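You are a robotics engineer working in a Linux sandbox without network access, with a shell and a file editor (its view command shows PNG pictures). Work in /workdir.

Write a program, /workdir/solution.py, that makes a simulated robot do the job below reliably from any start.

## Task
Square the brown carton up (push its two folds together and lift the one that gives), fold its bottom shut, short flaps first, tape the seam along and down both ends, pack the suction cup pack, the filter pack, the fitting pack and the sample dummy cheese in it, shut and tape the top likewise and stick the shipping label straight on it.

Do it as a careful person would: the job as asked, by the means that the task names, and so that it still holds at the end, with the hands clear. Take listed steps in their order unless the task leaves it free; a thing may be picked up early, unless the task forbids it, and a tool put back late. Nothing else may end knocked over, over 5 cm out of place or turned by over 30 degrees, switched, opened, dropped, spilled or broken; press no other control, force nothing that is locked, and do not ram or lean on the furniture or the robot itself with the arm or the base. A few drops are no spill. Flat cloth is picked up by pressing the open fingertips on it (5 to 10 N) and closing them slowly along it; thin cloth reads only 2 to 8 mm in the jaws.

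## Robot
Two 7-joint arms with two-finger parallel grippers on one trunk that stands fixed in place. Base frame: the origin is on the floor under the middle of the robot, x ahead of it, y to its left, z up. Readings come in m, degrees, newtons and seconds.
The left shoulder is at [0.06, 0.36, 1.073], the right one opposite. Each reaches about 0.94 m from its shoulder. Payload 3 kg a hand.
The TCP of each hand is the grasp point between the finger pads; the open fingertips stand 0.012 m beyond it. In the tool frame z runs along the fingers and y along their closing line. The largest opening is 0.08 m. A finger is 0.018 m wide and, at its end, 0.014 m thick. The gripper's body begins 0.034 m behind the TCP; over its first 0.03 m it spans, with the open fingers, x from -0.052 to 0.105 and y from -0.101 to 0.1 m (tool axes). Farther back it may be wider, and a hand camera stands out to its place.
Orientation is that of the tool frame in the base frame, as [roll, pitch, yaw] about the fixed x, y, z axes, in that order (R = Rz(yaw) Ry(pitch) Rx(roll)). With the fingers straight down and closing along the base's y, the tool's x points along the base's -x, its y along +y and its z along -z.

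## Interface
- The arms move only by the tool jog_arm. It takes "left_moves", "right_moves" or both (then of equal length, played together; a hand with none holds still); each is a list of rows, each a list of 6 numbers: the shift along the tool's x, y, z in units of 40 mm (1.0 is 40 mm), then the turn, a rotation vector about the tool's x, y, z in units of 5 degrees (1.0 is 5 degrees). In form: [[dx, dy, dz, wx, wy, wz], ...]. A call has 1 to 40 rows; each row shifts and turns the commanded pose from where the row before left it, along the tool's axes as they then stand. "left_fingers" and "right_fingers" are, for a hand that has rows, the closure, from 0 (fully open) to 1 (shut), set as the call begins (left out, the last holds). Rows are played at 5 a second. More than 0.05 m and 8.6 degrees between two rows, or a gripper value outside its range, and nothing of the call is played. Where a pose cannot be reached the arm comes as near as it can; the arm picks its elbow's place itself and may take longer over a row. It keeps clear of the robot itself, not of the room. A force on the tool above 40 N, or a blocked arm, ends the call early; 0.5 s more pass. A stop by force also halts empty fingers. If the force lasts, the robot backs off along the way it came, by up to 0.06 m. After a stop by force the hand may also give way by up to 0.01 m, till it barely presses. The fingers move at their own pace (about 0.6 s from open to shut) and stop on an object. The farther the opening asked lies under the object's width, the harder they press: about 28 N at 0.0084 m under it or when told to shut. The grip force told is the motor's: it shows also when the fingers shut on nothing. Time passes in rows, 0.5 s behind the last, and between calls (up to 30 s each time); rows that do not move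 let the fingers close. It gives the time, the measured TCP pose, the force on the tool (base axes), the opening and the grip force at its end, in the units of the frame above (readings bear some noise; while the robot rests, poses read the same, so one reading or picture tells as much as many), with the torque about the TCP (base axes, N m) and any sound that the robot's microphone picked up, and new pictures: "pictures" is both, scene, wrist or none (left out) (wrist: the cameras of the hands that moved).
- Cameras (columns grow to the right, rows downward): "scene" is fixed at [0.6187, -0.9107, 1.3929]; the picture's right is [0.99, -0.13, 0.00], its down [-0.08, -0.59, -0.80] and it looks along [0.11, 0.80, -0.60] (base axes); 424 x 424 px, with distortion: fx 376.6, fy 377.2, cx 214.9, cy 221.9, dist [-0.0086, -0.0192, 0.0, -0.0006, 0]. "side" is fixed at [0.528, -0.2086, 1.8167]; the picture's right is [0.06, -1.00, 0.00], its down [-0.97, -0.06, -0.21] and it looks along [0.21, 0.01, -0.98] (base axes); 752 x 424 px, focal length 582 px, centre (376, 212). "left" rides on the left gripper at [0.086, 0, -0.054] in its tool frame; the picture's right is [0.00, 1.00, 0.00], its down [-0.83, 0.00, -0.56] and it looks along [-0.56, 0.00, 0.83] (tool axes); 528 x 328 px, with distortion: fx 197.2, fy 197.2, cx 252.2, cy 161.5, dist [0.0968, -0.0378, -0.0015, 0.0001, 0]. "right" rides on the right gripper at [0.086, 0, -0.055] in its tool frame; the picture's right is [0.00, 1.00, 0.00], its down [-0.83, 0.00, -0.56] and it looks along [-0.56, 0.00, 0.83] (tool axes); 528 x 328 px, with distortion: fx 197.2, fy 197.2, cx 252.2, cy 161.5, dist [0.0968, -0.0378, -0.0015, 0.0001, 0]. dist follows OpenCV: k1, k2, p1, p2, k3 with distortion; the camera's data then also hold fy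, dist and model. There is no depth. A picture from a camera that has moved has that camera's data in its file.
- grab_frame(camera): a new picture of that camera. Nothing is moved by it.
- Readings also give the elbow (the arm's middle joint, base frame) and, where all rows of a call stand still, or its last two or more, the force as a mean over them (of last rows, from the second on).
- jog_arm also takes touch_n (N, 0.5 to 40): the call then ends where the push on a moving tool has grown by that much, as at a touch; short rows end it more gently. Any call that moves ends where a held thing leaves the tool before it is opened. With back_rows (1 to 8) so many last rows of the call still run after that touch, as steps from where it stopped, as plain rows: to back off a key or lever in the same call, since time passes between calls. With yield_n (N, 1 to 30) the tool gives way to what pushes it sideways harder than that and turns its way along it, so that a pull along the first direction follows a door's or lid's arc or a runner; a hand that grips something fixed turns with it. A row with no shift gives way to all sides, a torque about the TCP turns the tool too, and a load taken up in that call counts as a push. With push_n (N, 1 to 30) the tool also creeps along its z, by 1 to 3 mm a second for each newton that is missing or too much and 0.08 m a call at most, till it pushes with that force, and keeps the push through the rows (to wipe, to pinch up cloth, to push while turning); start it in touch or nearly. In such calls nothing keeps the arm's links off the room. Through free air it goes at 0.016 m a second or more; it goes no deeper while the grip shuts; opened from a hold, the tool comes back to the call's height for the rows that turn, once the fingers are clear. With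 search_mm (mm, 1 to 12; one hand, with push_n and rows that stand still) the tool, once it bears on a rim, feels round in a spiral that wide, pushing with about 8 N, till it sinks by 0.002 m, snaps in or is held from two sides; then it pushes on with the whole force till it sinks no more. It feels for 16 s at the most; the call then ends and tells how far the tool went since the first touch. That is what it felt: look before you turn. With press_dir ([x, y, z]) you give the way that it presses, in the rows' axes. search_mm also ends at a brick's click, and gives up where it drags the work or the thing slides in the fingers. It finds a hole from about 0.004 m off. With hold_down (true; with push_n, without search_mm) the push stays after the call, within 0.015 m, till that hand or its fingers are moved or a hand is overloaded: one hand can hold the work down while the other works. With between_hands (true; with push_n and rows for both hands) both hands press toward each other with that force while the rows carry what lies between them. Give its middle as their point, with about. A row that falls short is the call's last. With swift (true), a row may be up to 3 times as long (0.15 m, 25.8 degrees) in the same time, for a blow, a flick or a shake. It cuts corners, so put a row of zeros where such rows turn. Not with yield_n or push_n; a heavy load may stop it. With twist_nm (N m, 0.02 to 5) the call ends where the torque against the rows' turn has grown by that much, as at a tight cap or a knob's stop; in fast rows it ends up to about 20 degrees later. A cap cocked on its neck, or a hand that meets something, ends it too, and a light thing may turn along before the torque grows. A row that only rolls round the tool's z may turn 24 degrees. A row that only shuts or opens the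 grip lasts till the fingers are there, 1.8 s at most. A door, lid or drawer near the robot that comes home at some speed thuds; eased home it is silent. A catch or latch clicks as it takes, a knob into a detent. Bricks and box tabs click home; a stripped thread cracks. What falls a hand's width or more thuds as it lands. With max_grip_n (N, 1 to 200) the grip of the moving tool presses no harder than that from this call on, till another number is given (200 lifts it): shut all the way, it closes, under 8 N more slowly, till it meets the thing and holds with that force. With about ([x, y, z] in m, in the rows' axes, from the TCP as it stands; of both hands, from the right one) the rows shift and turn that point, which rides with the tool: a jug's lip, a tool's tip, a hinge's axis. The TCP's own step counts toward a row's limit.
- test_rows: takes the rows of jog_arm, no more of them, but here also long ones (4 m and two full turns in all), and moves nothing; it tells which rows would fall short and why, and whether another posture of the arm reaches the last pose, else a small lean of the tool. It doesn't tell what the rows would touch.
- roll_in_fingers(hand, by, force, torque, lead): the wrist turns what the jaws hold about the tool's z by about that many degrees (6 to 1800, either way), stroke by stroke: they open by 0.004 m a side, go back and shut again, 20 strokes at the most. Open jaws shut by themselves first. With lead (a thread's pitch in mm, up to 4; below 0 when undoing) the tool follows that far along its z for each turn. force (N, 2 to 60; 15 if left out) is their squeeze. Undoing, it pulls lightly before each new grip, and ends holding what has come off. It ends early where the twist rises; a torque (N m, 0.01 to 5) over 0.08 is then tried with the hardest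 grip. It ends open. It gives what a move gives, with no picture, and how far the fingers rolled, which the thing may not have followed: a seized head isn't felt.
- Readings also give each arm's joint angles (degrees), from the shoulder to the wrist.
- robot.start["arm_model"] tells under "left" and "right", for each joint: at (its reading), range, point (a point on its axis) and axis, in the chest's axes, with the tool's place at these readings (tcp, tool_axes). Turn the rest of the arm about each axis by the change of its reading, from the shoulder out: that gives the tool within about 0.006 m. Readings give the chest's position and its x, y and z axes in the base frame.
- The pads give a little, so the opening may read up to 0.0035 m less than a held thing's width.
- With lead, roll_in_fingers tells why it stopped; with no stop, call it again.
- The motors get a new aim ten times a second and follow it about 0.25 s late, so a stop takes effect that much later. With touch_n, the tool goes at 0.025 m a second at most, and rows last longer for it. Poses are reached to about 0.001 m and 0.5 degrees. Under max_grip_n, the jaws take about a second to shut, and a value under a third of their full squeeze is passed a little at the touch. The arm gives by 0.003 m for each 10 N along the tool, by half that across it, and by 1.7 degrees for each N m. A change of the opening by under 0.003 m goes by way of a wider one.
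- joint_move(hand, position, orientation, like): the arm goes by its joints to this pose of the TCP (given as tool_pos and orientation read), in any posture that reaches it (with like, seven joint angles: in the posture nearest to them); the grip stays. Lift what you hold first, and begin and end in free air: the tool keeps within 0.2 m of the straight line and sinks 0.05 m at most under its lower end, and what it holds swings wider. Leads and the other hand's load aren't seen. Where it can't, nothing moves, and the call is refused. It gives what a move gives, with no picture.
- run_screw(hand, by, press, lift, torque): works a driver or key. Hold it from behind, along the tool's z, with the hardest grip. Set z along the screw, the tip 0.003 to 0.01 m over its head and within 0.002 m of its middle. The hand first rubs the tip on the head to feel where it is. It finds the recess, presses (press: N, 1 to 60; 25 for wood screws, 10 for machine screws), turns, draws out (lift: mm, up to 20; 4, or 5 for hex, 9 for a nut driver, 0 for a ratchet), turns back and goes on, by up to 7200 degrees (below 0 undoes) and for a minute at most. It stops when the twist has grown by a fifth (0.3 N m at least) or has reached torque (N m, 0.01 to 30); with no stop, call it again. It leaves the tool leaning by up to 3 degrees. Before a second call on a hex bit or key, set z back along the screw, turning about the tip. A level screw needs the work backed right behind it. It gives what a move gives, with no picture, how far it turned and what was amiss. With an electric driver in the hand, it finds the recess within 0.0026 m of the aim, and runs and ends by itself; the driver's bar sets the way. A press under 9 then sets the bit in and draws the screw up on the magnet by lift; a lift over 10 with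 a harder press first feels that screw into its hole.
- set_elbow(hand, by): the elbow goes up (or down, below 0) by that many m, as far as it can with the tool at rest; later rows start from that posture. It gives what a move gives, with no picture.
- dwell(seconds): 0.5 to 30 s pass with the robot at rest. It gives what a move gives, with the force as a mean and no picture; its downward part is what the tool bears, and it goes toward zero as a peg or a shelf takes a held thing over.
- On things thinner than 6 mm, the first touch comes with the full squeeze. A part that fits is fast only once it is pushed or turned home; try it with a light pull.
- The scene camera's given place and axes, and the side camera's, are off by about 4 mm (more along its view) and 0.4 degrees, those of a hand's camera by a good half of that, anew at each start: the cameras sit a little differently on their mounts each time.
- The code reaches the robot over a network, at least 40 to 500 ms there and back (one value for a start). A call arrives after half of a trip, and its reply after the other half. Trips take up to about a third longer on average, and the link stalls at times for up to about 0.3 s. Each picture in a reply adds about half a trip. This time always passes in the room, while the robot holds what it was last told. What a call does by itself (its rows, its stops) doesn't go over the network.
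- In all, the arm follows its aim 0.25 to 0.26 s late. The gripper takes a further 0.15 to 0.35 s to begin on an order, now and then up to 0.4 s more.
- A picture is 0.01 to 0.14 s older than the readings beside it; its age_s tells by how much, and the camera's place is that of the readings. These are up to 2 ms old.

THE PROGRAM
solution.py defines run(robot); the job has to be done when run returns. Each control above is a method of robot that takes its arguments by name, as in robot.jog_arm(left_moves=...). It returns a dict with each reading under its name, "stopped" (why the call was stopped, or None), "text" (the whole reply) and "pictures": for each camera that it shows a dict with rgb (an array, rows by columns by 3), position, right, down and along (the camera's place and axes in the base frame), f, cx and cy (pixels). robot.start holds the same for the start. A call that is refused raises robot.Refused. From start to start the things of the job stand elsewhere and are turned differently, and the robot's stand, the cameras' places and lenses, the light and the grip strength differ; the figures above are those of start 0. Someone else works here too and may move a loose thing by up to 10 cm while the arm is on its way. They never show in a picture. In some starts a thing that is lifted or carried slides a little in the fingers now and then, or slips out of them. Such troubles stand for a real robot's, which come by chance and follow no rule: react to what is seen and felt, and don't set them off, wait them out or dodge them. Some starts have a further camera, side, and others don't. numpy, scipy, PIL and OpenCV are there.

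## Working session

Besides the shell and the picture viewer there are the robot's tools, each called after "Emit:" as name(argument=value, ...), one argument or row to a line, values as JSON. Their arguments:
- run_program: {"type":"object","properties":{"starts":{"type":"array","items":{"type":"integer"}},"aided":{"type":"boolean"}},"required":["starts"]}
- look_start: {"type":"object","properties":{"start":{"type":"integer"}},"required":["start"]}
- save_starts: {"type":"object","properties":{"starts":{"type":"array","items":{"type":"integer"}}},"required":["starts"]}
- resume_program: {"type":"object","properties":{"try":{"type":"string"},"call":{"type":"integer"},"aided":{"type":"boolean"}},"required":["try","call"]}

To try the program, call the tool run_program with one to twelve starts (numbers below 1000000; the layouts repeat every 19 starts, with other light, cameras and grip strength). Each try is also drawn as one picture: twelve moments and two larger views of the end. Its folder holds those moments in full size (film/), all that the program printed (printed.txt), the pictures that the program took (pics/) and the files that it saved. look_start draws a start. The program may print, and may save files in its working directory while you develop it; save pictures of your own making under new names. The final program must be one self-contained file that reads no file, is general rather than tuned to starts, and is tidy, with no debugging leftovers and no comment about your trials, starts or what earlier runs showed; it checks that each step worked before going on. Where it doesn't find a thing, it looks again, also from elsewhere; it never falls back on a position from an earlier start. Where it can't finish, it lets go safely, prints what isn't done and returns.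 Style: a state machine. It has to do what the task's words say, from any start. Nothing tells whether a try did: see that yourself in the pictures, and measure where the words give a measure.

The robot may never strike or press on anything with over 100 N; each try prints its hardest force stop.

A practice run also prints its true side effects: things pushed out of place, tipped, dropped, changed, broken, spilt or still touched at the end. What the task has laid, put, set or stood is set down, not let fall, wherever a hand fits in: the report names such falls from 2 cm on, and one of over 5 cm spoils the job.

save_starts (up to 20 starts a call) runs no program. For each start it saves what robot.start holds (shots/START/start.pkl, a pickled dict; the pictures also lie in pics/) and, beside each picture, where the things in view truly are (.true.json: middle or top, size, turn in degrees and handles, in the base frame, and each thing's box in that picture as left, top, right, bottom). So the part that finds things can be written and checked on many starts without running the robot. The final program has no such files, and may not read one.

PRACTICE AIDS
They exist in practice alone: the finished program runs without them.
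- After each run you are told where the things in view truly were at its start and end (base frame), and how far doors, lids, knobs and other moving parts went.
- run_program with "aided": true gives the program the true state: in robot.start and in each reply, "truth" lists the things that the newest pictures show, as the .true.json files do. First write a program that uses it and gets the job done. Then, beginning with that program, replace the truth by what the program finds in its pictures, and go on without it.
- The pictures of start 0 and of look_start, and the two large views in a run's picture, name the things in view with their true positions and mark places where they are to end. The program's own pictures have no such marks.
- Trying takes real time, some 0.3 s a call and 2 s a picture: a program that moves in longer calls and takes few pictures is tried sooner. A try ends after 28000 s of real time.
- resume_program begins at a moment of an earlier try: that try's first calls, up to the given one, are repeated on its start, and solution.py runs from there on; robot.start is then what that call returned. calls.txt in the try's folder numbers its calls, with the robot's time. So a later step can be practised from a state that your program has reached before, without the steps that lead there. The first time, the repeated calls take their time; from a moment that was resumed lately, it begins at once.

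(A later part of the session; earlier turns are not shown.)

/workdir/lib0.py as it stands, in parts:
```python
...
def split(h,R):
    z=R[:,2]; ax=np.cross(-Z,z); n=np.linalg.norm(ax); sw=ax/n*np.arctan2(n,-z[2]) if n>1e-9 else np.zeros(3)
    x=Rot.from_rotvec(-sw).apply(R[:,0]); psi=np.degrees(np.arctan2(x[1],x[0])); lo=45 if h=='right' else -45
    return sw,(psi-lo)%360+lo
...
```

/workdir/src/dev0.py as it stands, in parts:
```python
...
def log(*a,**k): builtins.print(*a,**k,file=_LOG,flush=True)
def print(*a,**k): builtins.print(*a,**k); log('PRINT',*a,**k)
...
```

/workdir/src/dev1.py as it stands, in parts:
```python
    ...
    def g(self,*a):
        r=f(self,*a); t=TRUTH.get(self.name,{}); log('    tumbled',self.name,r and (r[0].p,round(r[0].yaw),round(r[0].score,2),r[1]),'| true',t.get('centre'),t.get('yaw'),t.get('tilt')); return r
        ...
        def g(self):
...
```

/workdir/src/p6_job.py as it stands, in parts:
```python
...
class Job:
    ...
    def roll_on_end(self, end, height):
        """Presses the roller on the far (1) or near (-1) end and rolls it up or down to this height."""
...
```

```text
truly, parts that move: brown carton back bottom flap turns from 90 (shut) to 0 (open) degrees: 0 at the start, -108.5 to 90.3 on the way, 90.2 at the end; brown carton front bottom flap turns from 90 (shut) to 0 (open) degrees: 0 at the start, -107.7 to 90.3 on the way, 90.2 at the end; brown carton left bottom flap turns from 90 (shut) to 0 (open) degrees: 0 at the start, -5.4 to 106.3 on the way, 89.9 at the end; brown carton back wall turns from 90 (shut) to 0 (open) degrees: 178 at the start, 45.7 to 178 on the way, 91.4 at the end; brown carton left wall turns from 90 (shut) to 0 (open) degrees: 2 at the start, 2 to 134.3 on the way, 88.6 at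 the end; brown carton back top flap turns from 90 (shut) to 0 (open) degrees: 0 at the start, -0.4 to 1.7 on the way, 1.7 at the end; brown carton left top flap turns from 90 (shut) to 0 (open) degrees: 0 at the start, 0 to 0 on the way, 0 at the end; brown carton front top flap turns from 90 (shut) to 0 (open) degrees: 0 at the start, -1.8 to 4.3 on the way, 0.8 at the end
clear_room: a hand met something on its way in
Not done: pack the suction cup pack; pack the filter pack; pack the fitting pack; pack the sample dummy cheese; shut and tape its top; stick the label on; put the tape gun back

start 79: the program ran to its end; ended at 500 s after 207 calls; force stops 0; side effects: none; picture: runs/054_start79/film.png
truly, at the start (base frame, m): brown carton middle [0.727, -0.324, 0.742], turned -89.0 degrees; suction cup pack middle [0.686, 0.18, 0.758], turned -13.0 degrees; brown carton inside top [0.685, -0.324, 0.818], turned -89.0 degrees; filter pack middle [0.685, -0.067, 0.76], turned 39.0 degrees; fitting pack middle [0.615, 0.025, 0.754], turned 11.0 degrees; sample dummy cheese middle [0.865, -0.163, 0.758], turned 12.0 degrees; shipping label middle [0.866, 0.069, 0.815], turned -90.0 degrees; brown carton back bottom flap middle [0.642, -0.475, 0.751], turned to 0.0 degrees (shut 90.0, open 0.0); brown carton front bottom flap middle [0.64, -0.325, 0.742], turned to 0.0 degrees (shut 90.0, open 0.0); brown carton right bottom flap middle [0.646, -0.505, 0.744], turned to -0.0 degrees (shut 90.0, open 0.0); brown carton left bottom flap middle [0.644, -0.295, 0.748], turned to 0.0 degrees (shut 90.0, open 0.0); brown carton back wall middle [0.728, -0.474, 0.751], turned to 178.0 degrees (shut 90.0, open 0.0); brown carton left wall middle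 [0.726, -0.294, 0.748], turned to 2.0 degrees (shut 90.0, open 0.0); brown carton back top flap middle [0.815, -0.473, 0.751], turned to 0.0 degrees (shut 90.0, open 0.0); brown carton left top flap middle [0.809, -0.293, 0.748], turned to 0.0 degrees (shut 90.0, open 0.0); brown carton front top flap middle [0.813, -0.323, 0.742], turned to 0.0 degrees (shut 90.0, open 0.0)
truly, at the end (base frame, m): brown carton middle [0.695, -0.285, 0.864], turned 2.0 degrees; suction cup pack middle [0.686, 0.18, 0.758], turned -13.0 degrees; brown carton inside top [0.693, -0.208, 0.906], turned 2.0 degrees; filter pack middle [0.708, 0.084, 0.76], turned 34.0 degrees; fitting pack middle [0.613, 0.012, 0.754], turned -57.0 degrees; sample dummy cheese middle [0.6, 0.121, 0.758], turned -25.0 degrees; shipping label middle [0.866, 0.069, 0.815], turned -90.0 degrees; brown carton front bottom flap middle [0.694, -0.246, 0.912], turned to 90.2 degrees (shut 90.0, open 0.0); brown carton left bottom flap middle [0.626, -0.21, 0.908], turned to 89.9 degrees (shut 90.0, open 0.0); brown carton left wall middle [0.587, -0.211, 0.864], turned to 88.8 degrees (shut 90.0, open 0.0); brown carton back bottom flap middle [0.695, -0.169, 0.912], turned to 90.2 degrees (shut 90.0, open 0.0); brown carton front top flap middle [0.695, -0.284, 0.778], turned to 1.2 degrees (shut 90.0, open 0.0); brown carton left top flap middle [0.587, -0.211, 0.782], turned to 0.0 degrees (shut 90.0, open 0.0); brown carton back wall middle [0.693, -0.131, 0.864], turned to 91.2 degrees (shut 90.0, open 0.0); label feeder middle [0.892, 0.069, 0.777], turned -90.0 degrees; blue tape gun middle [0.875, -0.292, 0.767], turned -116.0 degrees
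truly, parts that move: brown carton back bottom flap turns from 90 (shut) to 0 (open) degrees: 0 at the start, -108.7 to 90.3 on the way, 90.2 at the end; brown carton front bottom flap turns from 90 (shut) to 0 (open) degrees: 0 at the start, -108.9 to 90.3 on the way, 90.2 at the end; brown carton right bottom flap turns from 90 (shut) to 0 (open) degrees: -0 at the start, -1.1 to 113.8 on the way, 89.9 at the end; brown carton left bottom flap turns from 90 (shut) to 0 (open) degrees: 0 at the start, -5.2 to 109.3 on the way, 89.9 at the end; brown carton back wall turns from 90 (shut) to 0 (open) degrees: 178 at the start, 46.1 to 178 on the way, 91.2 at the end; brown carton left wall turns from 90 (shut) to 0 (open) degrees: 2 at the start, 2 to 133.9 on the way, 88.8 at the end; brown carton back top flap turns from 90 (shut) to 0 (open) degrees: 0 at the start, 0 to 8 on the way, 1.4 at the end; brown carton left top flap turns from 90 (shut) to 0 (open) degrees: 0 at the start, 0 to 0 on the way, 0 at the end
check_tape: tape is missing from the seam or from an end
Not done: shut and tape its bottom; pack the suction cup pack; pack the filter pack; pack the fitting pack; pack the sample dummy cheese; shut and tape its top; stick the label on; put the tape gun back

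start 85: the program ran to its end; ended at 418 s after 173 calls; force stops 0; side effects: none; picture: runs/054_start85/film.png
truly, at the start (base frame, m): brown carton middle [0.695, -0.123, 0.742], turned -72.0 degrees; suction cup pack middle [0.607, 0.221, 0.758], turned -87.0 degrees; brown carton inside top [0.655, -0.136, 0.818], turned -72.0 degrees; filter pack middle [0.799, 0.219, 0.76], turned -42.0 degrees; fitting pack middle [0.73, 0.109, 0.754], turned -4.0 degrees; sample dummy cheese middle [0.602, 0.067, 0.758], turned -93.0 degrees; shipping label middle [0.907, 0.152, 0.815], turned -114.0 degrees; brown carton left bottom flap middle [0.607, -0.12, 0.748], turned to 0.0 degrees (shut 90.0, open 0.0); brown carton front bottom flap middle [0.613, -0.15, 0.742], turned to 0.0 degrees (shut 90.0, open 0.0); brown carton back bottom flap middle [0.659, -0.292, 0.751], turned to 0.0 degrees (shut 90.0, open 0.0); brown carton left wall middle [0.685, -0.094, 0.748], turned to 2.0 degrees (shut 90.0, open 0.0); brown carton right bottom flap middle [0.672, -0.32, 0.744], turned to -0.0 degrees (shut 90.0, open 0.0); brown carton back wall middle [0.741, -0.265, 0.751], turned to 178.0 degrees (shut 90.0, open 0.0); brown carton left top flap middle [0.764, -0.069, 0.748], turned to 0.0 degrees (shut 90.0, open 0.0); brown carton front top flap middle [0.777, -0.096, 0.742], turned to 0.0 degrees (shut 90.0, open 0.0); brown carton back top flap middle [0.823, -0.238, 0.751], turned to 0.0 degrees (shut 90.0, open 0.0)
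truly, at the end (base frame, m): brown carton middle [0.687, -0.262, 0.864], turned 1.0 degrees; suction cup pack middle [0.607, 0.221, 0.758], turned -87.0 degrees; brown carton inside top [0.685, -0.186, 0.906], turned 1.0 degrees; filter pack middle [0.799, 0.219, 0.76], turned -42.0 degrees; fitting pack middle [0.73, 0.109, 0.754], turned -4.0 degrees; sample dummy cheese middle [0.602, 0.067, 0.758], turned -93.0 degrees; shipping label middle [0.907, 0.152, 0.815], turned -114.0 degrees; brown carton front bottom flap middle [0.686, -0.224, 0.912], turned to 90.2 degrees (shut 90.0, open 0.0); brown carton left bottom flap middle [0.62, -0.189, 0.908], turned to 89.9 degrees (shut 90.0, open 0.0); blue tape gun middle [0.692, -0.517, 0.769], turned -19.0 degrees; brown carton left wall middle [0.582, -0.188, 0.864], turned to 87.5 degrees (shut 90.0, open 0.0); brown carton back bottom flap middle [0.691, -0.147, 0.912], turned to 90.2 degrees (shut 90.0, open 0.0); brown carton front top flap middle [0.687, -0.262, 0.778], turned to 0.8 degrees (shut 90.0, open 0.0); brown carton back wall middle [0.69, -0.109, 0.864], turned to 92.5 degrees (shut 90.0, open 0.0); brown carton left top flap middle [0.582, -0.188, 0.782], turned to 0.0 degrees (shut 90.0, open 0.0); label feeder middle [0.93, 0.142, 0.777], turned -114.0 degrees
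truly, parts that move: brown carton left bottom flap turns from 90 (shut) to 0 (open) degrees: 0 at the start, -4.7 to 111.2 on the way, 89.9 at the end; brown carton front bottom flap turns from 90 (shut) to 0 (open) degrees: 0 at the start, -110.7 to 90.3 on the way, 90.2 at the end; brown carton back bottom flap turns from 90 (shut) to 0 (open) degrees: 0 at the start, -107.1 to 90.3 on the way, 90.2 at the end; brown carton left wall turns from 90 (shut) to 0 (open) degrees: 2 at the start, 2 to 134 on the way, 87.5 at the end; brown carton right bottom flap turns from 90 (shut) to 0 (open) degrees: -0 at the start, -1.9 to 111.3 on the way, 89.9 at the end; brown carton back wall turns from 90 (shut) to 0 (open) degrees: 178 at the start, 46 to 178 on the way, 92.5 at the end; brown carton left top flap turns from 90 (shut) to 0 (open) degrees: 0 at the start, 0 to 0 on the way, 0 at the end; brown carton front top flap turns from 90 (shut) to 0 (open) degrees: 0 at the start, -1.1 to 3.6 on the way, 0.8 at the end
square_up: a hand met something on its way in
Not done: pack the suction cup pack; pack the filter pack; pack the fitting pack; pack the sample dummy cheese; shut and tape its top; stick the label on; put the tape gun back

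start 87: the program ran to its end; ended at 519 s after 216 calls; force stops 0; side effects: none; picture: runs/054_start87/film.png
truly, at the start (base frame, m): brown carton middle [0.686, -0.232, 0.742], turned -72.0 degrees; suction cup pack middle [0.781, 0.138, 0.758], turned 78.0 degrees; brown carton inside top [0.646, -0.245, 0.818], turned -72.0 degrees; filter pack middle [0.713, -0.043, 0.76], turned 80.0 degrees; fitting pack middle [0.865, -0.016, 0.754], turned 12.0 degrees; sample dummy cheese middle [0.652, 0.159, 0.758], turned -41.0 degrees; shipping label middle [0.89, 0.094, 0.815], turned -93.0 degrees; brown carton left bottom flap middle [0.599, -0.23, 0.748], turned to 0.0 degrees (shut 90.0, open 0.0); brown carton front bottom flap middle [0.604, -0.26, 0.742], turned to 0.0 degrees (shut 90.0, open 0.0); brown carton back bottom flap middle [0.652, -0.402, 0.751], turned to 0.0 degrees (shut 90.0, open 0.0); brown carton left wall middle [0.677, -0.204, 0.748], turned to 2.0 degrees (shut 90.0, open 0.0); brown carton right bottom flap middle [0.665, -0.429, 0.744], turned to -0.0 degrees (shut 90.0, open 0.0); brown carton back wall middle [0.734, -0.374, 0.751], turned to 178.0 degrees (shut 90.0, open 0.0); brown carton right wall middle [0.743, -0.403, 0.744], turned to 2.0 degrees (shut 90.0, open 0.0); brown carton left top flap middle [0.755, -0.177, 0.748], turned to 0.0 degrees (shut 90.0, open 0.0); brown carton front top flap middle [0.768, -0.205, 0.742], turned to 0.0 degrees (shut 90.0, open 0.0)
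truly, at the end (base frame, m): brown carton middle [0.695, -0.278, 0.864], turned 1.0 degrees; suction cup pack middle [0.82, 0.094, 0.758], turned 72.0 degrees; brown carton inside top [0.694, -0.201, 0.906], turned 1.0 degrees; filter pack middle [0.696, 0.035, 0.76], turned 118.0 degrees; fitting pack middle [0.601, 0.059, 0.754], turned 5.0 degrees; sample dummy cheese middle [0.652, 0.159, 0.758], turned -41.0 degrees; shipping label middle [0.89, 0.094, 0.815], turned -93.0 degrees; brown carton front bottom flap middle [0.694, -0.24, 0.912], turned to 90.2 degrees (shut 90.0, open 0.0); brown carton left bottom flap middle [0.627, -0.204, 0.908], turned to 89.9 degrees (shut 90.0, open 0.0); brown carton left wall middle [0.589, -0.204, 0.864], turned to 88.0 degrees (shut 90.0, open 0.0); brown carton back bottom flap middle [0.698, -0.163, 0.912], turned to 90.2 degrees (shut 90.0, open 0.0); brown carton front top flap middle [0.695, -0.277, 0.778], turned to 1.0 degrees (shut 90.0, open 0.0); brown carton left top flap middle [0.589, -0.204, 0.782], turned to 0.0 degrees (shut 90.0, open 0.0); brown carton back wall middle [0.697, -0.124, 0.864], turned to 92.0 degrees (shut 90.0, open 0.0); label feeder middle [0.916, 0.093, 0.777], turned -93.0 degrees; brown carton right top flap middle [0.803, -0.199, 0.782], turned to -0.0 degrees (shut 90.0, open 0.0)
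truly, parts that move: brown carton left bottom flap turns from 90 (shut) to 0 (open) degrees: 0 at the start, -5.4 to 110 on the way, 89.9 at the end; brown carton front bottom flap turns from 90 (shut) to 0 (open) degrees: 0 at the start, -110.7 to 90.3 on the way, 90.2 at the end; brown carton back bottom flap turns from 90 (shut) to 0 (open) degrees: 0 at the start, -109 to 90.3 on the way, 90.2 at the end; brown carton left wall turns from 90 (shut) to 0 (open) degrees: 2 at the start, 2 to 134.7 on the way, 88 at the end; brown carton right bottom flap turns from 90 (shut) to 0 (open) degrees: -0 at the start, -1.1 to 111.2 on the way, 89.9 at the end; brown carton back wall turns from 90 (shut) to 0 (open) degrees: 178 at the start, 45.3 to 178 on the way, 92 at the end; brown carton right wall turns from 90 (shut) to 0 (open) degrees: 2 at the start, 2 to 134.7 on the way, 88 at the end; brown carton left top flap turns from 90 (shut) to 0 (open) degrees: 0 at the start, 0 to 0 on the way, 0 at the end
Not done: pack the suction cup pack; pack the filter pack; pack the fitting pack; pack the sample dummy cheese; shut and tape its top; stick the label on; put the tape gun back

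start 71: the program ran to its end; ended at 455 s after 189 calls; force stops 0; side effects: none; picture: runs/054_start71/film.png
truly, at the start (base frame, m): brown carton middle [0.771, -0.292, 0.742], turned -80.0 degrees; suction cup pack middle [0.606, 0.098, 0.758], turned 118.0 degrees; brown carton inside top [0.73, -0.299, 0.818], turned -80.0 degrees; filter pack middle [0.666, -0.034, 0.76], turned 58.0 degrees; fitting pack middle [0.809, -0.08, 0.754], turned -12.0 degrees; sample dummy cheese middle [0.725, 0.052, 0.758], turned 159.0 degrees; shipping label middle [0.916, 0.072, 0.815], turned -99.0 degrees; brown carton left bottom flap middle [0.685, -0.277, 0.748], turned to 0.0 degrees (shut 90.0, open 0.0); brown carton front bottom flap middle [0.686, -0.307, 0.742], turned to 0.0 degrees (shut 90.0, open 0.0); brown carton left wall middle [0.766, -0.262, 0.748], turned to 2.0 degrees (shut 90.0, open 0.0); brown carton back bottom flap middle [0.713, -0.454, 0.751], turned to 0.0 degrees (shut 90.0, open 0.0); brown carton right bottom flap middle [0.722, -0.483, 0.744], turned to -0.0 degrees (shut 90.0, open 0.0); brown carton back wall middle [0.798, -0.439, 0.751], turned to 178.0 degrees (shut 90.0, open 0.0); brown carton left top flap middle [0.847, -0.247, 0.748], turned to 0.0 degrees (shut 90.0, open 0.0); brown carton right wall middle [0.803, -0.469, 0.744], turned to 2.0 degrees (shut 90.0, open 0.0); brown carton front top flap middle [0.856, -0.276, 0.742], turned to 0.0 degrees (shut 90.0, open 0.0)
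truly, at the end (base frame, m): brown carton middle [0.694, -0.28, 0.864], turned 0.0 degrees; suction cup pack middle [0.606, 0.098, 0.758], turned 118.0 degrees; brown carton inside top [0.694, -0.204, 0.906], turned 0.0 degrees; filter pack middle [0.625, 0.01, 0.76], turned 111.0 degrees; fitting pack middle [0.603, 0.203, 0.754], turned -21.0 degrees; sample dummy cheese middle [0.725, 0.052, 0.758], turned 159.0 degrees; shipping label middle [0.916, 0.072, 0.815], turned -99.0 degrees; brown carton front bottom flap middle [0.694, -0.242, 0.912], turned to 90.2 degrees (shut 90.0, open 0.0); brown carton left bottom flap middle [0.627, -0.205, 0.908], turned to 89.9 degrees (shut 90.0, open 0.0); brown carton left wall middle [0.589, -0.204, 0.864], turned to 88.4 degrees (shut 90.0, open 0.0); brown carton back bottom flap middle [0.698, -0.165, 0.912], turned to 90.2 degrees (shut 90.0, open 0.0); blue tape gun middle [0.723, -0.54, 0.769], turned -23.0 degrees; brown carton front top flap middle [0.694, -0.28, 0.778], turned to 0.9 degrees (shut 90.0, open 0.0); brown carton left top flap middle [0.589, -0.204, 0.782], turned to 0.0 degrees (shut 90.0, open 0.0); brown carton back wall middle [0.698, -0.127, 0.864], turned to 91.6 degrees (shut 90.0, open 0.0); brown carton right top flap middle [0.803, -0.203, 0.782], turned to -0.0 degrees (shut 90.0, open 0.0)
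truly, parts that move: brown carton left bottom flap turns from 90 (shut) to 0 (open) degrees: 0 at the start, -5.4 to 109.6 on the way, 89.9 at the end; brown carton front bottom flap turns from 90 (shut) to 0 (open) degrees: 0 at the start, -110 to 90.3 on the way, 90.2 at the end; brown carton left wall turns from 90 (shut) to 0 (open) degrees: 2 at the start, 2 to 134 on the way, 88.4 at the end; brown carton back bottom flap turns from 90 (shut) to 0 (open) degrees: 0 at the start, -107.6 to 90.3 on the way, 90.2 at the end; brown carton right bottom flap turns from 90 (shut) to 0 (open) degrees: -0 at the start, -1.7 to 111.9 on the way, 89.9 at the end; brown carton back wall turns from 90 (shut) to 0 (open) degrees: 178 at the start, 46 to 178 on the way, 91.6 at the end; brown carton left top flap turns from 90 (shut) to 0 (open) degrees: 0 at the start, 0 to 0 on the way, 0 at the end; brown carton right wall turns from 90 (shut) to 0 (open) degrees: 2 at the start, 2 to 134 on the way, 88.4 at the end
Not done: pack the suction cup pack; pack the filter pack; pack the fitting pack; pack the sample dummy cheese; shut and tape its top; stick the label on; put the tape gun back

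start 73: the program ran to its end; ended at 488 s after 204 calls; force stops 0; side effects: none; picture: runs/054_start73/film.png
truly, at the start (base frame, m): brown carton middle [0.738, -0.223, 0.742], turned -118.0 degrees; suction cup pack middle [0.696, 0.247, 0.758], turned -66.0 degrees; brown carton inside top [0.7, -0.203, 0.818], turned -118.0 degrees; filter pack middle [0.811, -0.056, 0.76], turned -48.0 degrees; fitting pack middle [0.693, -0.03, 0.754], turned 65.0 degrees; sample dummy cheese middle [0.776, 0.063, 0.758], turned -62.0 degrees; shipping label middle [0.869, 0.128, 0.815], turned -101.0 degrees; brown carton back bottom flap middle [0.592, -0.315, 0.751], turned to 0.0 degrees (shut 90.0, open 0.0); brown carton right bottom flap middle [0.581, -0.344, 0.744], turned to -0.0 degrees (shut 90.0, open 0.0); brown carton back wall middle [0.668, -0.355, 0.751], turned to 178.0 degrees (shut 90.0, open 0.0); brown carton right wall middle [0.654, -0.382, 0.744], turned to 2.0 degrees (shut 90.0, open 0.0); brown carton back top flap middle [0.745, -0.395, 0.751], turned to 0.0 degrees (shut 90.0, open 0.0); brown carton right top flap middle [0.727, -0.42, 0.744], turned to -0.0 degrees (shut 90.0, open 0.0); brown carton front bottom flap middle [0.661, -0.182, 0.742], turned to 0.0 degrees (shut 90.0, open 0.0); brown carton left bottom flap middle [0.679, -0.158, 0.748], turned to 0.0 degrees (shut 90.0, open 0.0); brown carton left wall middle [0.752, -0.196, 0.748], turned to 2.0 degrees (shut 90.0, open 0.0)
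truly, at the end (base frame, m): brown carton middle [0.694, -0.294, 0.864], turned 0.0 degrees; suction cup pack middle [0.696, 0.247, 0.758], turned -66.0 degrees; brown carton inside top [0.694, -0.217, 0.906], turned 0.0 degrees; filter pack middle [0.671, 0.083, 0.76], turned -69.0 degrees; fitting pack middle [0.6, 0.012, 0.754], turned 118.0 degrees; sample dummy cheese middle [0.776, 0.063, 0.758], turned -62.0 degrees; shipping label middle [0.869, 0.128, 0.815], turned -101.0 degrees; brown carton front bottom flap middle [0.694, -0.256, 0.912], turned to 90.2 degrees (shut 90.0, open 0.0); brown carton left bottom flap middle [0.627, -0.217, 0.908], turned to 89.9 degrees (shut 90.0, open 0.0); blue tape gun middle [0.601, -0.459, 0.769], turned -55.0 degrees; brown carton left wall middle [0.588, -0.217, 0.864], turned to 89.2 degrees (shut 90.0, open 0.0); brown carton back bottom flap middle [0.697, -0.179, 0.912], turned to 90.2 degrees (shut 90.0, open 0.0); brown carton front top flap middle [0.694, -0.29, 0.778], turned to 5.4 degrees (shut 90.0, open 0.0); brown carton left top flap middle [0.589, -0.217, 0.781], turned to 0.0 degrees (shut 90.0, open 0.0); brown carton back wall middle [0.697, -0.14, 0.864], turned to 90.8 degrees (shut 90.0, open 0.0); label feeder middle [0.894, 0.123, 0.777], turned -101.0 degrees
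truly, parts that move: brown carton back bottom flap turns from 90 (shut) to 0 (open) degrees: 0 at the start, -105.8 to 90.3 on the way, 90.2 at the end; brown carton right bottom flap turns from 90 (shut) to 0 (open) degrees: -0 at the start, -0.5 to 110.2 on the way, 89.9 at the end; brown carton back wall turns from 90 (shut) to 0 (open) degrees: 178 at the start, 45.8 to 178 on the way, 90.8 at the end; brown carton right wall turns from 90 (shut) to 0 (open) degrees: 2 at the start, 2 to 134.2 on the way, 89.2 at the end; brown carton back top flap turns from 90 (shut) to 0 (open) degrees: 0 at the start, -2.5 to 2.2 on the way, 1.6 at the end; brown carton right top flap turns from 90 (shut) to 0 (open) degrees: -0 at the start, -0 to -0 on the way, -0 at the end; brown carton front bottom flap turns from 90 (shut) to 0 (open) degrees: 0 at the start, -107.3 to 90.3 on the way, 90.2 at the end; brown carton left bottom flap turns from 90 (shut) to 0 (open) degrees: 0 at the start, -5.6 to 107.9 on the way, 89.9 at the end
Not done: pack the suction cup pack; pack the filter pack; pack the fitting pack; pack the sample dummy cheese; shut and tape its top; stick the label on; put the tape gun back

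start 82: the program ran to its end; ended at 477 s after 195 calls; force stops 0; side effects: none; picture: runs/054_start82/film.png
truly, at the start (base frame, m): brown carton middle [0.665, -0.257, 0.742], turned -95.0 degrees; suction cup pack middle [0.634, -0.067, 0.758], turned 103.0 degrees; brown carton inside top [0.623, -0.253, 0.818], turned -95.0 degrees; filter pack middle [0.664, 0.062, 0.76], turned -31.0 degrees; fitting pack middle [0.847, 0.071, 0.754], turned 32.0 degrees; sample dummy cheese middle [0.689, 0.159, 0.758], turned 175.0 degrees; shipping label middle [0.824, -0.052, 0.815], turned -95.0 degrees; brown carton back bottom flap middle [0.567, -0.399, 0.751], turned to 0.0 degrees (shut 90.0, open 0.0); brown carton front bottom flap middle [0.579, -0.25, 0.742], turned to 0.0 degrees (shut 90.0, open 0.0); brown carton left bottom flap middle [0.586, -0.22, 0.748], turned to 0.0 degrees (shut 90.0, open 0.0); brown carton back wall middle [0.653, -0.406, 0.751], turned to 178.0 degrees (shut 90.0, open 0.0); brown carton left wall middle [0.668, -0.227, 0.748], turned to 2.0 degrees (shut 90.0, open 0.0); brown carton right bottom flap middle [0.568, -0.43, 0.744], turned to -0.0 degrees (shut 90.0, open 0.0); brown carton right wall middle [0.65, -0.437, 0.744], turned to 2.0 degrees (shut 90.0, open 0.0); brown carton back top flap middle [0.739, -0.414, 0.751], turned to 0.0 degrees (shut 90.0, open 0.0); brown carton front top flap middle [0.751, -0.264, 0.742], turned to 0.0 degrees (shut 90.0, open 0.0)
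truly, at the end (base frame, m): brown carton middle [0.7, -0.316, 0.864], turned 6.0 degrees; suction cup pack middle [0.589, -0.004, 0.758], turned 111.0 degrees; brown carton inside top [0.691, -0.24, 0.906], turned 6.0 degrees; filter pack middle [0.664, 0.062, 0.76], turned -31.0 degrees; fitting pack middle [0.825, 0.113, 0.754], turned 31.0 degrees; sample dummy cheese middle [0.689, 0.159, 0.758], turned 175.0 degrees; shipping label middle [0.824, -0.052, 0.815], turned -95.0 degrees; brown carton front bottom flap middle [0.696, -0.278, 0.912], turned to 90.2 degrees (shut 90.0, open 0.0); brown carton left bottom flap middle [0.625, -0.248, 0.908], turned to 89.9 degrees (shut 90.0, open 0.0); brown carton left wall middle [0.587, -0.251, 0.864], turned to 88.4 degrees (shut 90.0, open 0.0); brown carton back bottom flap middle [0.691, -0.201, 0.912], turned to 90.2 degrees (shut 90.0, open 0.0); brown carton front top flap middle [0.7, -0.316, 0.778], turned to 1.0 degrees (shut 90.0, open 0.0); brown carton left top flap middle [0.587, -0.251, 0.782], turned to 0.0 degrees (shut 90.0, open 0.0); brown carton back wall middle [0.687, -0.163, 0.864], turned to 91.6 degrees (shut 90.0, open 0.0); brown carton back top flap middle [0.687, -0.164, 0.778], turned to 1.4 degrees (shut 90.0, open 0.0); label feeder middle [0.85, -0.054, 0.777], turned -95.0 degrees
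truly, parts that move: brown carton back bottom flap turns from 90 (shut) to 0 (open) degrees: 0 at the start, -112.2 to 90.3 on the way, 90.2 at the end; brown carton front bottom flap turns from 90 (shut) to 0 (open) degrees: 0 at the start, -107.8 to 90.3 on the way, 90.2 at the end; brown carton left bottom flap turns from 90 (shut) to 0 (open) degrees: 0 at the start, -4.3 to 111.4 on the way, 89.9 at the end; brown carton back wall turns from 90 (shut) to 0 (open) degrees: 178 at the start, 45 to 178 on the way, 91.6 at the end; brown carton left wall turns from 90 (shut) to 0 (open) degrees: 2 at the start, 2 to 135 on the way, 88.4 at the end; brown carton right bottom flap turns from 90 (shut) to 0 (open) degrees: -0 at the start, -1.4 to 110.6 on the way, 89.9 at the end; brown carton right wall turns from 90 (shut) to 0 (open) degrees: 2 at the start, 2 to 135 on the way, 88.4 at the end; brown carton back top flap turns from 90 (shut) to 0 (open) degrees: 0 at the start, -0.8 to 5.2 on the way, 1.4 at the end
check_tape: tape is missing from the seam or from an end
Not done: shut and tape its bottom; pack the suction cup pack; pack the filter pack; pack the fitting pack; pack the sample dummy cheese; shut and tape its top; stick the label on; put the tape gun back

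start 88: the program ran to its end; ended at 524 s after 201 calls; force stops 0; side effects: none; picture: runs/054_start88/film.png
truly, at the start (base frame, m): brown carton middle [0.641, -0.248, 0.742], turned -76.0 degrees; suction cup pack middle [0.665, 0.19, 0.758], turned 158.0 degrees; brown carton inside top [0.601, -0.258, 0.818], turned -76.0 degrees; filter pack middle [0.655, -0.025, 0.76], turned -115.0 degrees; fitting pack middle [0.665, 0.095, 0.754], turned -35.0 degrees; sample dummy cheese middle [0.743, -0.059, 0.758], turned 159.0 degrees; shipping label middle [0.868, -0.027, 0.815], turned -95.0 degrees; brown carton left bottom flap middle [0.554, -0.238, 0.748], turned to 0.0 degrees (shut 90.0, open 0.0); brown carton front bottom flap middle [0.558, -0.269, 0.742], turned to 0.0 degrees (shut 90.0, open 0.0); brown carton back bottom flap middle [0.593, -0.414, 0.751], turned to 0.0 degrees (shut 90.0, open 0.0); brown carton left wall middle [0.634, -0.219, 0.748], turned to 2.0 degrees (shut 90.0, open 0.0); brown carton back wall middle [0.677, -0.394, 0.751], turned to 178.0 degrees (shut 90.0, open 0.0); brown carton left top flap middle [0.714, -0.199, 0.748], turned to 0.0 degrees (shut 90.0, open 0.0); brown carton front top flap middle [0.725, -0.227, 0.742], turned to 0.0 degrees (shut 90.0, open 0.0)
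truly, at the end (base frame, m): brown carton middle [0.692, -0.295, 0.864], turned 4.0 degrees; suction cup pack middle [0.665, 0.19, 0.758], turned 158.0 degrees; brown carton inside top [0.687, -0.218, 0.906], turned 4.0 degrees; filter pack middle [0.626, -0.003, 0.76], turned -62.0 degrees; fitting pack middle [0.665, 0.095, 0.754], turned -35.0 degrees; sample dummy cheese middle [0.732, 0.036, 0.758], turned -171.0 degrees; shipping label middle [0.868, -0.027, 0.815], turned -95.0 degrees; brown carton front bottom flap middle [0.689, -0.257, 0.912], turned to 90.2 degrees (shut 90.0, open 0.0); brown carton left bottom flap middle [0.62, -0.223, 0.908], turned to 89.9 degrees (shut 90.0, open 0.0); brown carton left wall middle [0.582, -0.224, 0.864], turned to 88.8 degrees (shut 90.0, open 0.0); brown carton back bottom flap middle [0.688, -0.179, 0.912], turned to 90.2 degrees (shut 90.0, open 0.0); brown carton front top flap middle [0.692, -0.294, 0.778], turned to 0.6 degrees (shut 90.0, open 0.0); brown carton left top flap middle [0.582, -0.224, 0.782], turned to 0.0 degrees (shut 90.0, open 0.0); brown carton back wall middle [0.685, -0.141, 0.864], turned to 91.2 degrees (shut 90.0, open 0.0); blue tape gun middle [0.793, -0.631, 0.769], turned 13.0 degrees; brown carton back top flap middle [0.685, -0.142, 0.778], turned to 1.8 degrees (shut 90.0, open 0.0)
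truly, parts that move: brown carton left bottom flap turns from 90 (shut) to 0 (open) degrees: 0 at the start, -3.8 to 108.5 on the way, 89.9 at the end; brown carton front bottom flap turns from 90 (shut) to 0 (open) degrees: 0 at the start, -109.9 to 90.3 on the way, 90.2 at the end; brown carton back bottom flap turns from 90 (shut) to 0 (open) degrees: 0 at the start, -108.9 to 90.3 on the way, 90.2 at the end; brown carton left wall turns from 90 (shut) to 0 (open) degrees: 2 at the start, 2 to 135 on the way, 88.8 at the end; brown carton back wall turns from 90 (shut) to 0 (open) degrees: 178 at the start, 45 to 178 on the way, 91.2 at the end; brown carton left top flap turns from 90 (shut) to 0 (open) degrees: 0 at the start, 0 to 0 on the way, 0 at the end; brown carton front top flap turns from 90 (shut) to 0 (open) degrees: 0 at the start, -1.3 to 1.7 on the way, 0.6 at the end; brown carton back top flap turns from 90 (shut) to 0 (open) degrees: 0 at the start, -0.8 to 4.1 on the way, 1.8 at the end
clear_room: the left hand's jaws read 0.000 m instead of 0.050 m
Not done: pack the suction cup pack; pack the filter pack; pack the fitting pack; pack the sample dummy cheese; shut and tape its top; stick the label on; put the tape gun back

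start 89: the program ran to its end; ended at 427 s after 180 calls; force stops 0; side effects: none; picture: runs/054_start89/film.png
truly, at the start (base frame, m): brown carton middle [0.671, -0.153, 0.742], turned -91.0 degrees; suction cup pack middle [0.651, 0.007, 0.758], turned 170.0 degrees; brown carton inside top [0.629, -0.152, 0.818], turned -91.0 degrees; filter pack middle [0.662, 0.101, 0.76], turned 3.0 degrees; fitting pack middle [0.707, 0.179, 0.754], turned -33.0 degrees; sample dummy cheese middle [0.82, 0.076, 0.758], turned 52.0 degrees; shipping label middle [0.898, 0.205, 0.815], turned -73.0 degrees; brown carton back bottom flap middle [0.581, -0.301, 0.751], turned to 0.0 degrees (shut 90.0, open 0.0); brown carton back wall middle [0.668, -0.303, 0.751], turned to 178.0 degrees (shut 90.0, open 0.0); brown carton front bottom flap middle [0.585, -0.151, 0.742], turned to 0.0 degrees (shut 90.0, open 0.0); brown carton left bottom flap middle [0.589, -0.121, 0.748], turned to 0.0 degrees (shut 90.0, open 0.0); brown carton left wall middle [0.672, -0.123, 0.748], turned to 2.0 degrees (shut 90.0, open 0.0); brown carton back top flap middle [0.754, -0.305, 0.751], turned to 0.0 degrees (shut 90.0, open 0.0); brown carton front top flap middle [0.757, -0.155, 0.742], turned to 0.0 degrees (shut 90.0, open 0.0); brown carton left top flap middle [0.754, -0.125, 0.748], turned to 0.0 degrees (shut 90.0, open 0.0)
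truly, at the end (base frame, m): brown carton middle [0.698, -0.279, 0.864], turned 2.0 degrees; suction cup pack middle [0.589, 0.012, 0.758], turned 118.0 degrees; brown carton inside top [0.696, -0.203, 0.906], turned 2.0 degrees; filter pack middle [0.662, 0.101, 0.76], turned 3.0 degrees; fitting pack middle [0.707, 0.179, 0.754], turned -33.0 degrees; sample dummy cheese middle [0.82, 0.076, 0.758], turned 52.0 degrees; shipping label middle [0.898, 0.205, 0.815], turned -73.0 degrees; brown carton front bottom flap middle [0.697, -0.241, 0.912], turned to 90.2 degrees (shut 90.0, open 0.0); brown carton left bottom flap middle [0.628, -0.205, 0.908], turned to 89.9 degrees (shut 90.0, open 0.0); brown carton left wall middle [0.59, -0.206, 0.864], turned to 88.8 degrees (shut 90.0, open 0.0); brown carton back bottom flap middle [0.697, -0.164, 0.912], turned to 90.2 degrees (shut 90.0, open 0.0); brown carton front top flap middle [0.698, -0.279, 0.778], turned to 1.0 degrees (shut 90.0, open 0.0); brown carton left top flap middle [0.59, -0.206, 0.782], turned to 0.0 degrees (shut 90.0, open 0.0); brown carton back wall middle [0.696, -0.126, 0.864], turned to 91.2 degrees (shut 90.0, open 0.0); label feeder middle [0.923, 0.212, 0.777], turned -73.0 degrees; brown carton back top flap middle [0.696, -0.127, 0.778], turned to 1.4 degrees (shut 90.0, open 0.0)
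truly, parts that move: brown carton back bottom flap turns from 90 (shut) to 0 (open) degrees: 0 at the start, -106.5 to 90.3 on the way, 90.2 at the end; brown carton back wall turns from 90 (shut) to 0 (open) degrees: 178 at the start, 46.1 to 178 on the way, 91.2 at the end; brown carton front bottom flap turns from 90 (shut) to 0 (open) degrees: 0 at the start, -109.5 to 90.3 on the way, 90.2 at the end; brown carton left bottom flap turns from 90 (shut) to 0 (open) degrees: 0 at the start, -5.9 to 106.9 on the way, 89.9 at the end; brown carton left wall turns from 90 (shut) to 0 (open) degrees: 2 at the start, 2 to 133.9 on the way, 88.8 at the end; brown carton back top flap turns from 90 (shut) to 0 (open) degrees: 0 at the start, -1.3 to 8.8 on the way, 1.4 at the end; brown carton front top flap turns from 90 (shut) to 0 (open) degrees: 0 at the start, -0.9 to 4.7 on the way, 1 at the end; brown carton left top flap turns from 90 (shut) to 0 (open) degrees: 0 at the start, 0 to 0 on the way, 0 at the end
Not done: pack the suction cup pack; pack the filter pack; pack the fitting pack; pack the sample dummy cheese; shut and tape its top; stick the label on; put the tape gun back

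start 90: the program ran to its end; ended at 525 s after 199 calls; force stops 0; side effects: none; picture: runs/054_start90/film.png
truly, at the start (base frame, m): brown carton middle [0.771, -0.292, 0.742], turned -80.0 degrees; suction cup pack middle [0.607, 0.098, 0.758], turned 118.0 degrees; brown carton inside top [0.73, -0.299, 0.818], turned -80.0 degrees; filter pack middle [0.666, -0.034, 0.76], turned 58.0 degrees; fitting pack middle [0.809, -0.08, 0.754], turned -12.0 degrees; sample dummy cheese middle [0.725, 0.051, 0.758], turned 159.0 degrees; shipping label middle [0.916, 0.072, 0.815], turned -99.0 degrees; brown carton left bottom flap middle [0.685, -0.277, 0.748], turned to 0.0 degrees (shut 90.0, open 0.0); brown carton front bottom flap middle [0.686, -0.307, 0.742], turned to 0.0 degrees (shut 90.0, open 0.0); brown carton left wall middle [0.766, -0.262, 0.748], turned to 2.0 degrees (shut 90.0, open 0.0); brown carton back bottom flap middle [0.713, -0.455, 0.751], turned to 0.0 degrees (shut 90.0, open 0.0); brown carton right bottom flap middle [0.722, -0.484, 0.744], turned to -0.0 degrees (shut 90.0, open 0.0); brown carton back wall middle [0.798, -0.439, 0.751], turned to 178.0 degrees (shut 90.0, open 0.0); brown carton left top flap middle [0.847, -0.248, 0.748], turned to 0.0 degrees (shut 90.0, open 0.0); brown carton front top flap middle [0.856, -0.277, 0.742], turned to 0.0 degrees (shut 90.0, open 0.0); brown carton right wall middle [0.803, -0.469, 0.744], turned to 2.0 degrees (shut 90.0, open 0.0)
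truly, at the end (base frame, m): brown carton middle [0.687, -0.255, 0.864], turned 2.0 degrees; suction cup pack middle [0.607, 0.098, 0.758], turned 118.0 degrees; brown carton inside top [0.684, -0.178, 0.906], turned 2.0 degrees; filter pack middle [0.623, 0.012, 0.76], turned 110.0 degrees; fitting pack middle [0.598, 0.205, 0.754], turned -19.0 degrees; sample dummy cheese middle [0.725, 0.051, 0.758], turned 159.0 degrees; shipping label middle [0.916, 0.072, 0.815], turned -99.0 degrees; brown carton front bottom flap middle [0.686, -0.217, 0.912], turned to 90.2 degrees (shut 90.0, open 0.0); brown carton left bottom flap middle [0.618, -0.181, 0.908], turned to 89.9 degrees (shut 90.0, open 0.0); brown carton left wall middle [0.579, -0.182, 0.864], turned to 88.4 degrees (shut 90.0, open 0.0); brown carton back bottom flap middle [0.687, -0.139, 0.912], turned to 90.2 degrees (shut 90.0, open 0.0); brown carton front top flap middle [0.687, -0.254, 0.778], turned to 0.7 degrees (shut 90.0, open 0.0); brown carton back wall middle [0.685, -0.101, 0.864], turned to 91.6 degrees (shut 90.0, open 0.0); brown carton left top flap middle [0.579, -0.182, 0.782], turned to 0.0 degrees (shut 90.0, open 0.0); brown carton back top flap middle [0.685, -0.102, 0.778], turned to 1.7 degrees (shut 90.0, open 0.0); blue tape gun middle [0.825, -0.282, 0.767], turned 22.0 degrees
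truly, parts that move: brown carton left bottom flap turns from 90 (shut) to 0 (open) degrees: 0 at the start, -5.7 to 108.1 on the way, 89.9 at the end; brown carton front bottom flap turns from 90 (shut) to 0 (open) degrees: 0 at the start, -110 to 90.3 on the way, 90.2 at the end; brown carton left wall turns from 90 (shut) to 0 (open) degrees: 2 at the start, 2 to 134.9 on the way, 88.4 at the end; brown carton back bottom flap turns from 90 (shut) to 0 (open) degrees: 0 at the start, -107.4 to 90.3 on the way, 90.2 at the end; brown carton right bottom flap turns from 90 (shut) to 0 (open) degrees: -0 at the start, -1.8 to 113 on the way, 89.9 at the end; brown carton back wall turns from 90 (shut) to 0 (open) degrees: 178 at the start, 45.1 to 178 on the way, 91.6 at the end; brown carton left top flap turns from 90 (shut) to 0 (open) degrees: 0 at the start, 0 to 0 on the way, 0 at the end; brown carton front top flap turns from 90 (shut) to 0 (open) degrees: 0 at the start, -0.1 to 2.8 on the way, 0.7 at the end
clear_room: stopped in row 4 (left hand): the held thing left the tool; the commanded pose is now the measured one
Not done: pack the suction cup pack; pack the filter pack; pack the fitting pack; pack the sample dummy cheese; shut and tape its top; stick the label on; put the tape gun back
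```

```bash
cd /workdir
cat > /tmp/w.py <<'E'
import re,glob,os
R=os.environ['R']
for d in sorted(glob.glob(f'/workdir/runs/{R}_*')):
    L=open(d+'/log.txt').read().split('\n'); out=''; g=0
    for l in L:
        m=re.match(r'# \d+ (\w+):\d+ t=\d+ R\[(.*?)\] F\[(.*?)\] w([\d.]+) g(\d+) q\[(.*?)\](.*)',l)
        if l.startswith('STATE tape_far') : out+='\n  far '
        if l.startswith('STATE cut_tape') : out+='\n  near'
        if m and m[1] in('roll_on_end','cut_tape'):
            F=[float(x) for x in m[3].split()]; g=m[5]
            out+=' %s%.1f/%.0f%s'%('c' if m[1]=='cut_tape' else '',abs(F[0]),float(m[4])*1e4-200,'r'*m[7].count('rip')+'S'*m[7].count('snap')+'!'*m[7].count('reach'))
        if 'tape cover' in l:
            v=[float(x) for x in l.split('[')[1].strip(']').split()]; out+=('\n  top %.2f'%min(v)) if len(v)>4 else ' '+str(v)
    print(d[-3:],'grip',g,out)
E
R=054 python3 - < /tmp/w.py
```

```text
t61 grip 21 
  far  3.1/21 3.7/23 3.9/26 4.7/29r 4.2/31 4.1/33 3.4/34r 3.7/34 3.3/34 1.9/34
  near c0.1/20 1.7/26 2.7/31 3.8/37r 4.2/37 2.8/41 2.3/49 2.5/50 2.8/51 3.2/51r 4.0/51r c1.2/45 c1.5/44S c0.3/41
  top 0.55 [0.93, 0.85, 0.84] [0.75, 0.68, 0.74]
t71 grip 25 
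  far  3.3/21 4.3/21 4.0/23 5.3/23 5.4/27r 3.6/26r 5.0/30 4.5/30r
  near c0.4/21 2.0/22 4.2/26r 2.7/28 3.0/33 5.2/41 3.6/40 5.1/43r 4.9/43 3.0/43 4.4/44r c2.5/43 c1.2/43S c0.5/44
  top 0.57 [0.86, 0.8, 0.79] [0.67, 0.69, 0.64]
t73 grip 34 
  far  3.6/17 6.4/22 3.4/22 4.9/22r 4.6/22 3.9/23r
  near c0.9/19 3.5/18r 4.8/21 4.2/25 4.4/24 5.0/29 4.2/29 5.4/32 5.5/33r 4.7/34 7.0/33r c0.7/36 c2.3/30S c0.2/27
  top 0.63 [0.76, 0.73, 0.72] [0.6, 0.62, 0.65]
t74 grip 22 
  far  1.6/21 3.3/21 3.1/25 4.1/29 5.1/29 4.5/35 3.7/34r 3.3/35r 2.7/35 3.9/35
  near c0.2/20 3.3/22 3.8/27r 3.5/35 2.0/41 3.1/42 4.0/49 3.3/46r 3.7/47 3.5/47 3.1/47r c1.6/47S c0.0/46
  top 0.50 [0.95, 0.88, 0.87] [0.71, 0.73, 0.77]
t77 grip 24 
  far  2.5/19 4.6/22 4.5/23 5.1/23 4.3/28 4.9/29 4.7/29r 5.0/33r 4.5/33 4.0/33r
  near c0.5/19 3.0/20 3.4/28 3.3/33 3.8/38 3.8/41 3.6/47 4.1/48r 3.6/47 2.7/47 3.0/47r c3.4/45S c0.1/44
  top 0.60 [0.97, 0.88, 0.87] [0.57, 0.58, 0.71]
t79 grip 22 
  far  2.3/18 3.2/25 3.6/23r 4.6/30 3.7/34 3.8/39 4.1/39r 3.2/40 4.1/40 3.8/40r
  near c0.0/18 2.0/22 1.5/26 3.8/34r 3.2/40 2.1/44 2.0/49 1.3/52 2.9/53 2.9/53 2.8/50 c3.3/48S c0.1/41
  top 0.59 [0.85, 0.01, 0.02] [0.57, 0.64, 0.64]
t82 grip 37 
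  far  3.1/18 4.8/19r 5.9/19 4.3/22 6.1/22r 5.2/23r 5.6/23
  near c0.2/19 0.5/19 5.3/18 5.1/18 5.6/20 13.5/20 21.3/21 22.8/24 21.9/36 c2.7/42 c2.1/47 c1.5/47 c0.6/51 c2.4/52 c1.2/22S
  top 0.59 [0.81, 0.02, 0.01] [0.57, 0.6, 0.59]
t85 grip 31 
  far  3.9/23r 4.7/23 5.5/21 4.4/26r 6.2/24 4.8/24r 4.5/27
  near c0.6/22 3.2/20 3.7/23 5.0/24 3.9/25 5.6/30 5.6/31 6.0/35r 3.8/35 8.3/35r c2.5/35 c2.7/33S c0.5/23
  top 0.55 [0.86, 0.78, 0.79] [0.71, 0.7, 0.76]
t87 grip 25 
  far  3.4/19 4.1/20r 4.3/23 5.0/26 5.1/27 4.5/30 3.8/29 4.5/34r 5.1/34 4.2/34r
  near c0.8/18 3.9/21r 3.9/25 4.1/30 3.8/35 3.0/36 3.6/40 3.9/43 5.4/44r 3.4/44 3.5/43r c1.9/42 c1.8/41S c0.6/30
  top 0.55 [0.82, 0.75, 0.72] [0.6, 0.64, 0.71]
t88 grip 35 
  far  4.1/19 5.3/23 5.4/23 5.9/21r 5.2/22r 5.6/22r 5.2/23
  near c0.1/20 2.4/20 5.5/21 6.6/23 5.3/23r 4.9/23 7.5/24r c2.0/24 c2.6/24 c1.9/24S c0.4/24
  top 0.57 [0.9, 0.8, 0.78] [0.7, 0.69, 0.67]
t89 grip 22 
  far  3.7/21 4.8/22 4.7/24 3.9/22 4.2/27 4.6/32 5.4/33r 4.1/34r 4.5/35 4.1/35r
  near c0.3/20 3.7/23r 3.3/27 4.0/29 3.2/36 3.4/39 3.8/46 2.6/46r 1.7/46 3.9/49 4.3/49r c1.8/46S c0.0/46
  top 0.50 [0.84, 0.78, 0.76] [0.53, 0.64, 0.65]
t90 grip 44 
  far  2.7/18 4.9/18 5.6/18r 6.0/18 5.8/18r 6.1/19 5.4/19r
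  near c0.1/19 4.1/19r 4.7/19 5.9/18 6.5/18 6.0/18r 3.6/18 6.5/21r c2.0/21 c2.9/21 c0.1/21 c0.8/21S c0.5/21
  top 0.66 [0.89, 0.8, 0.81] [0.68, 0.75, 0.66]
```

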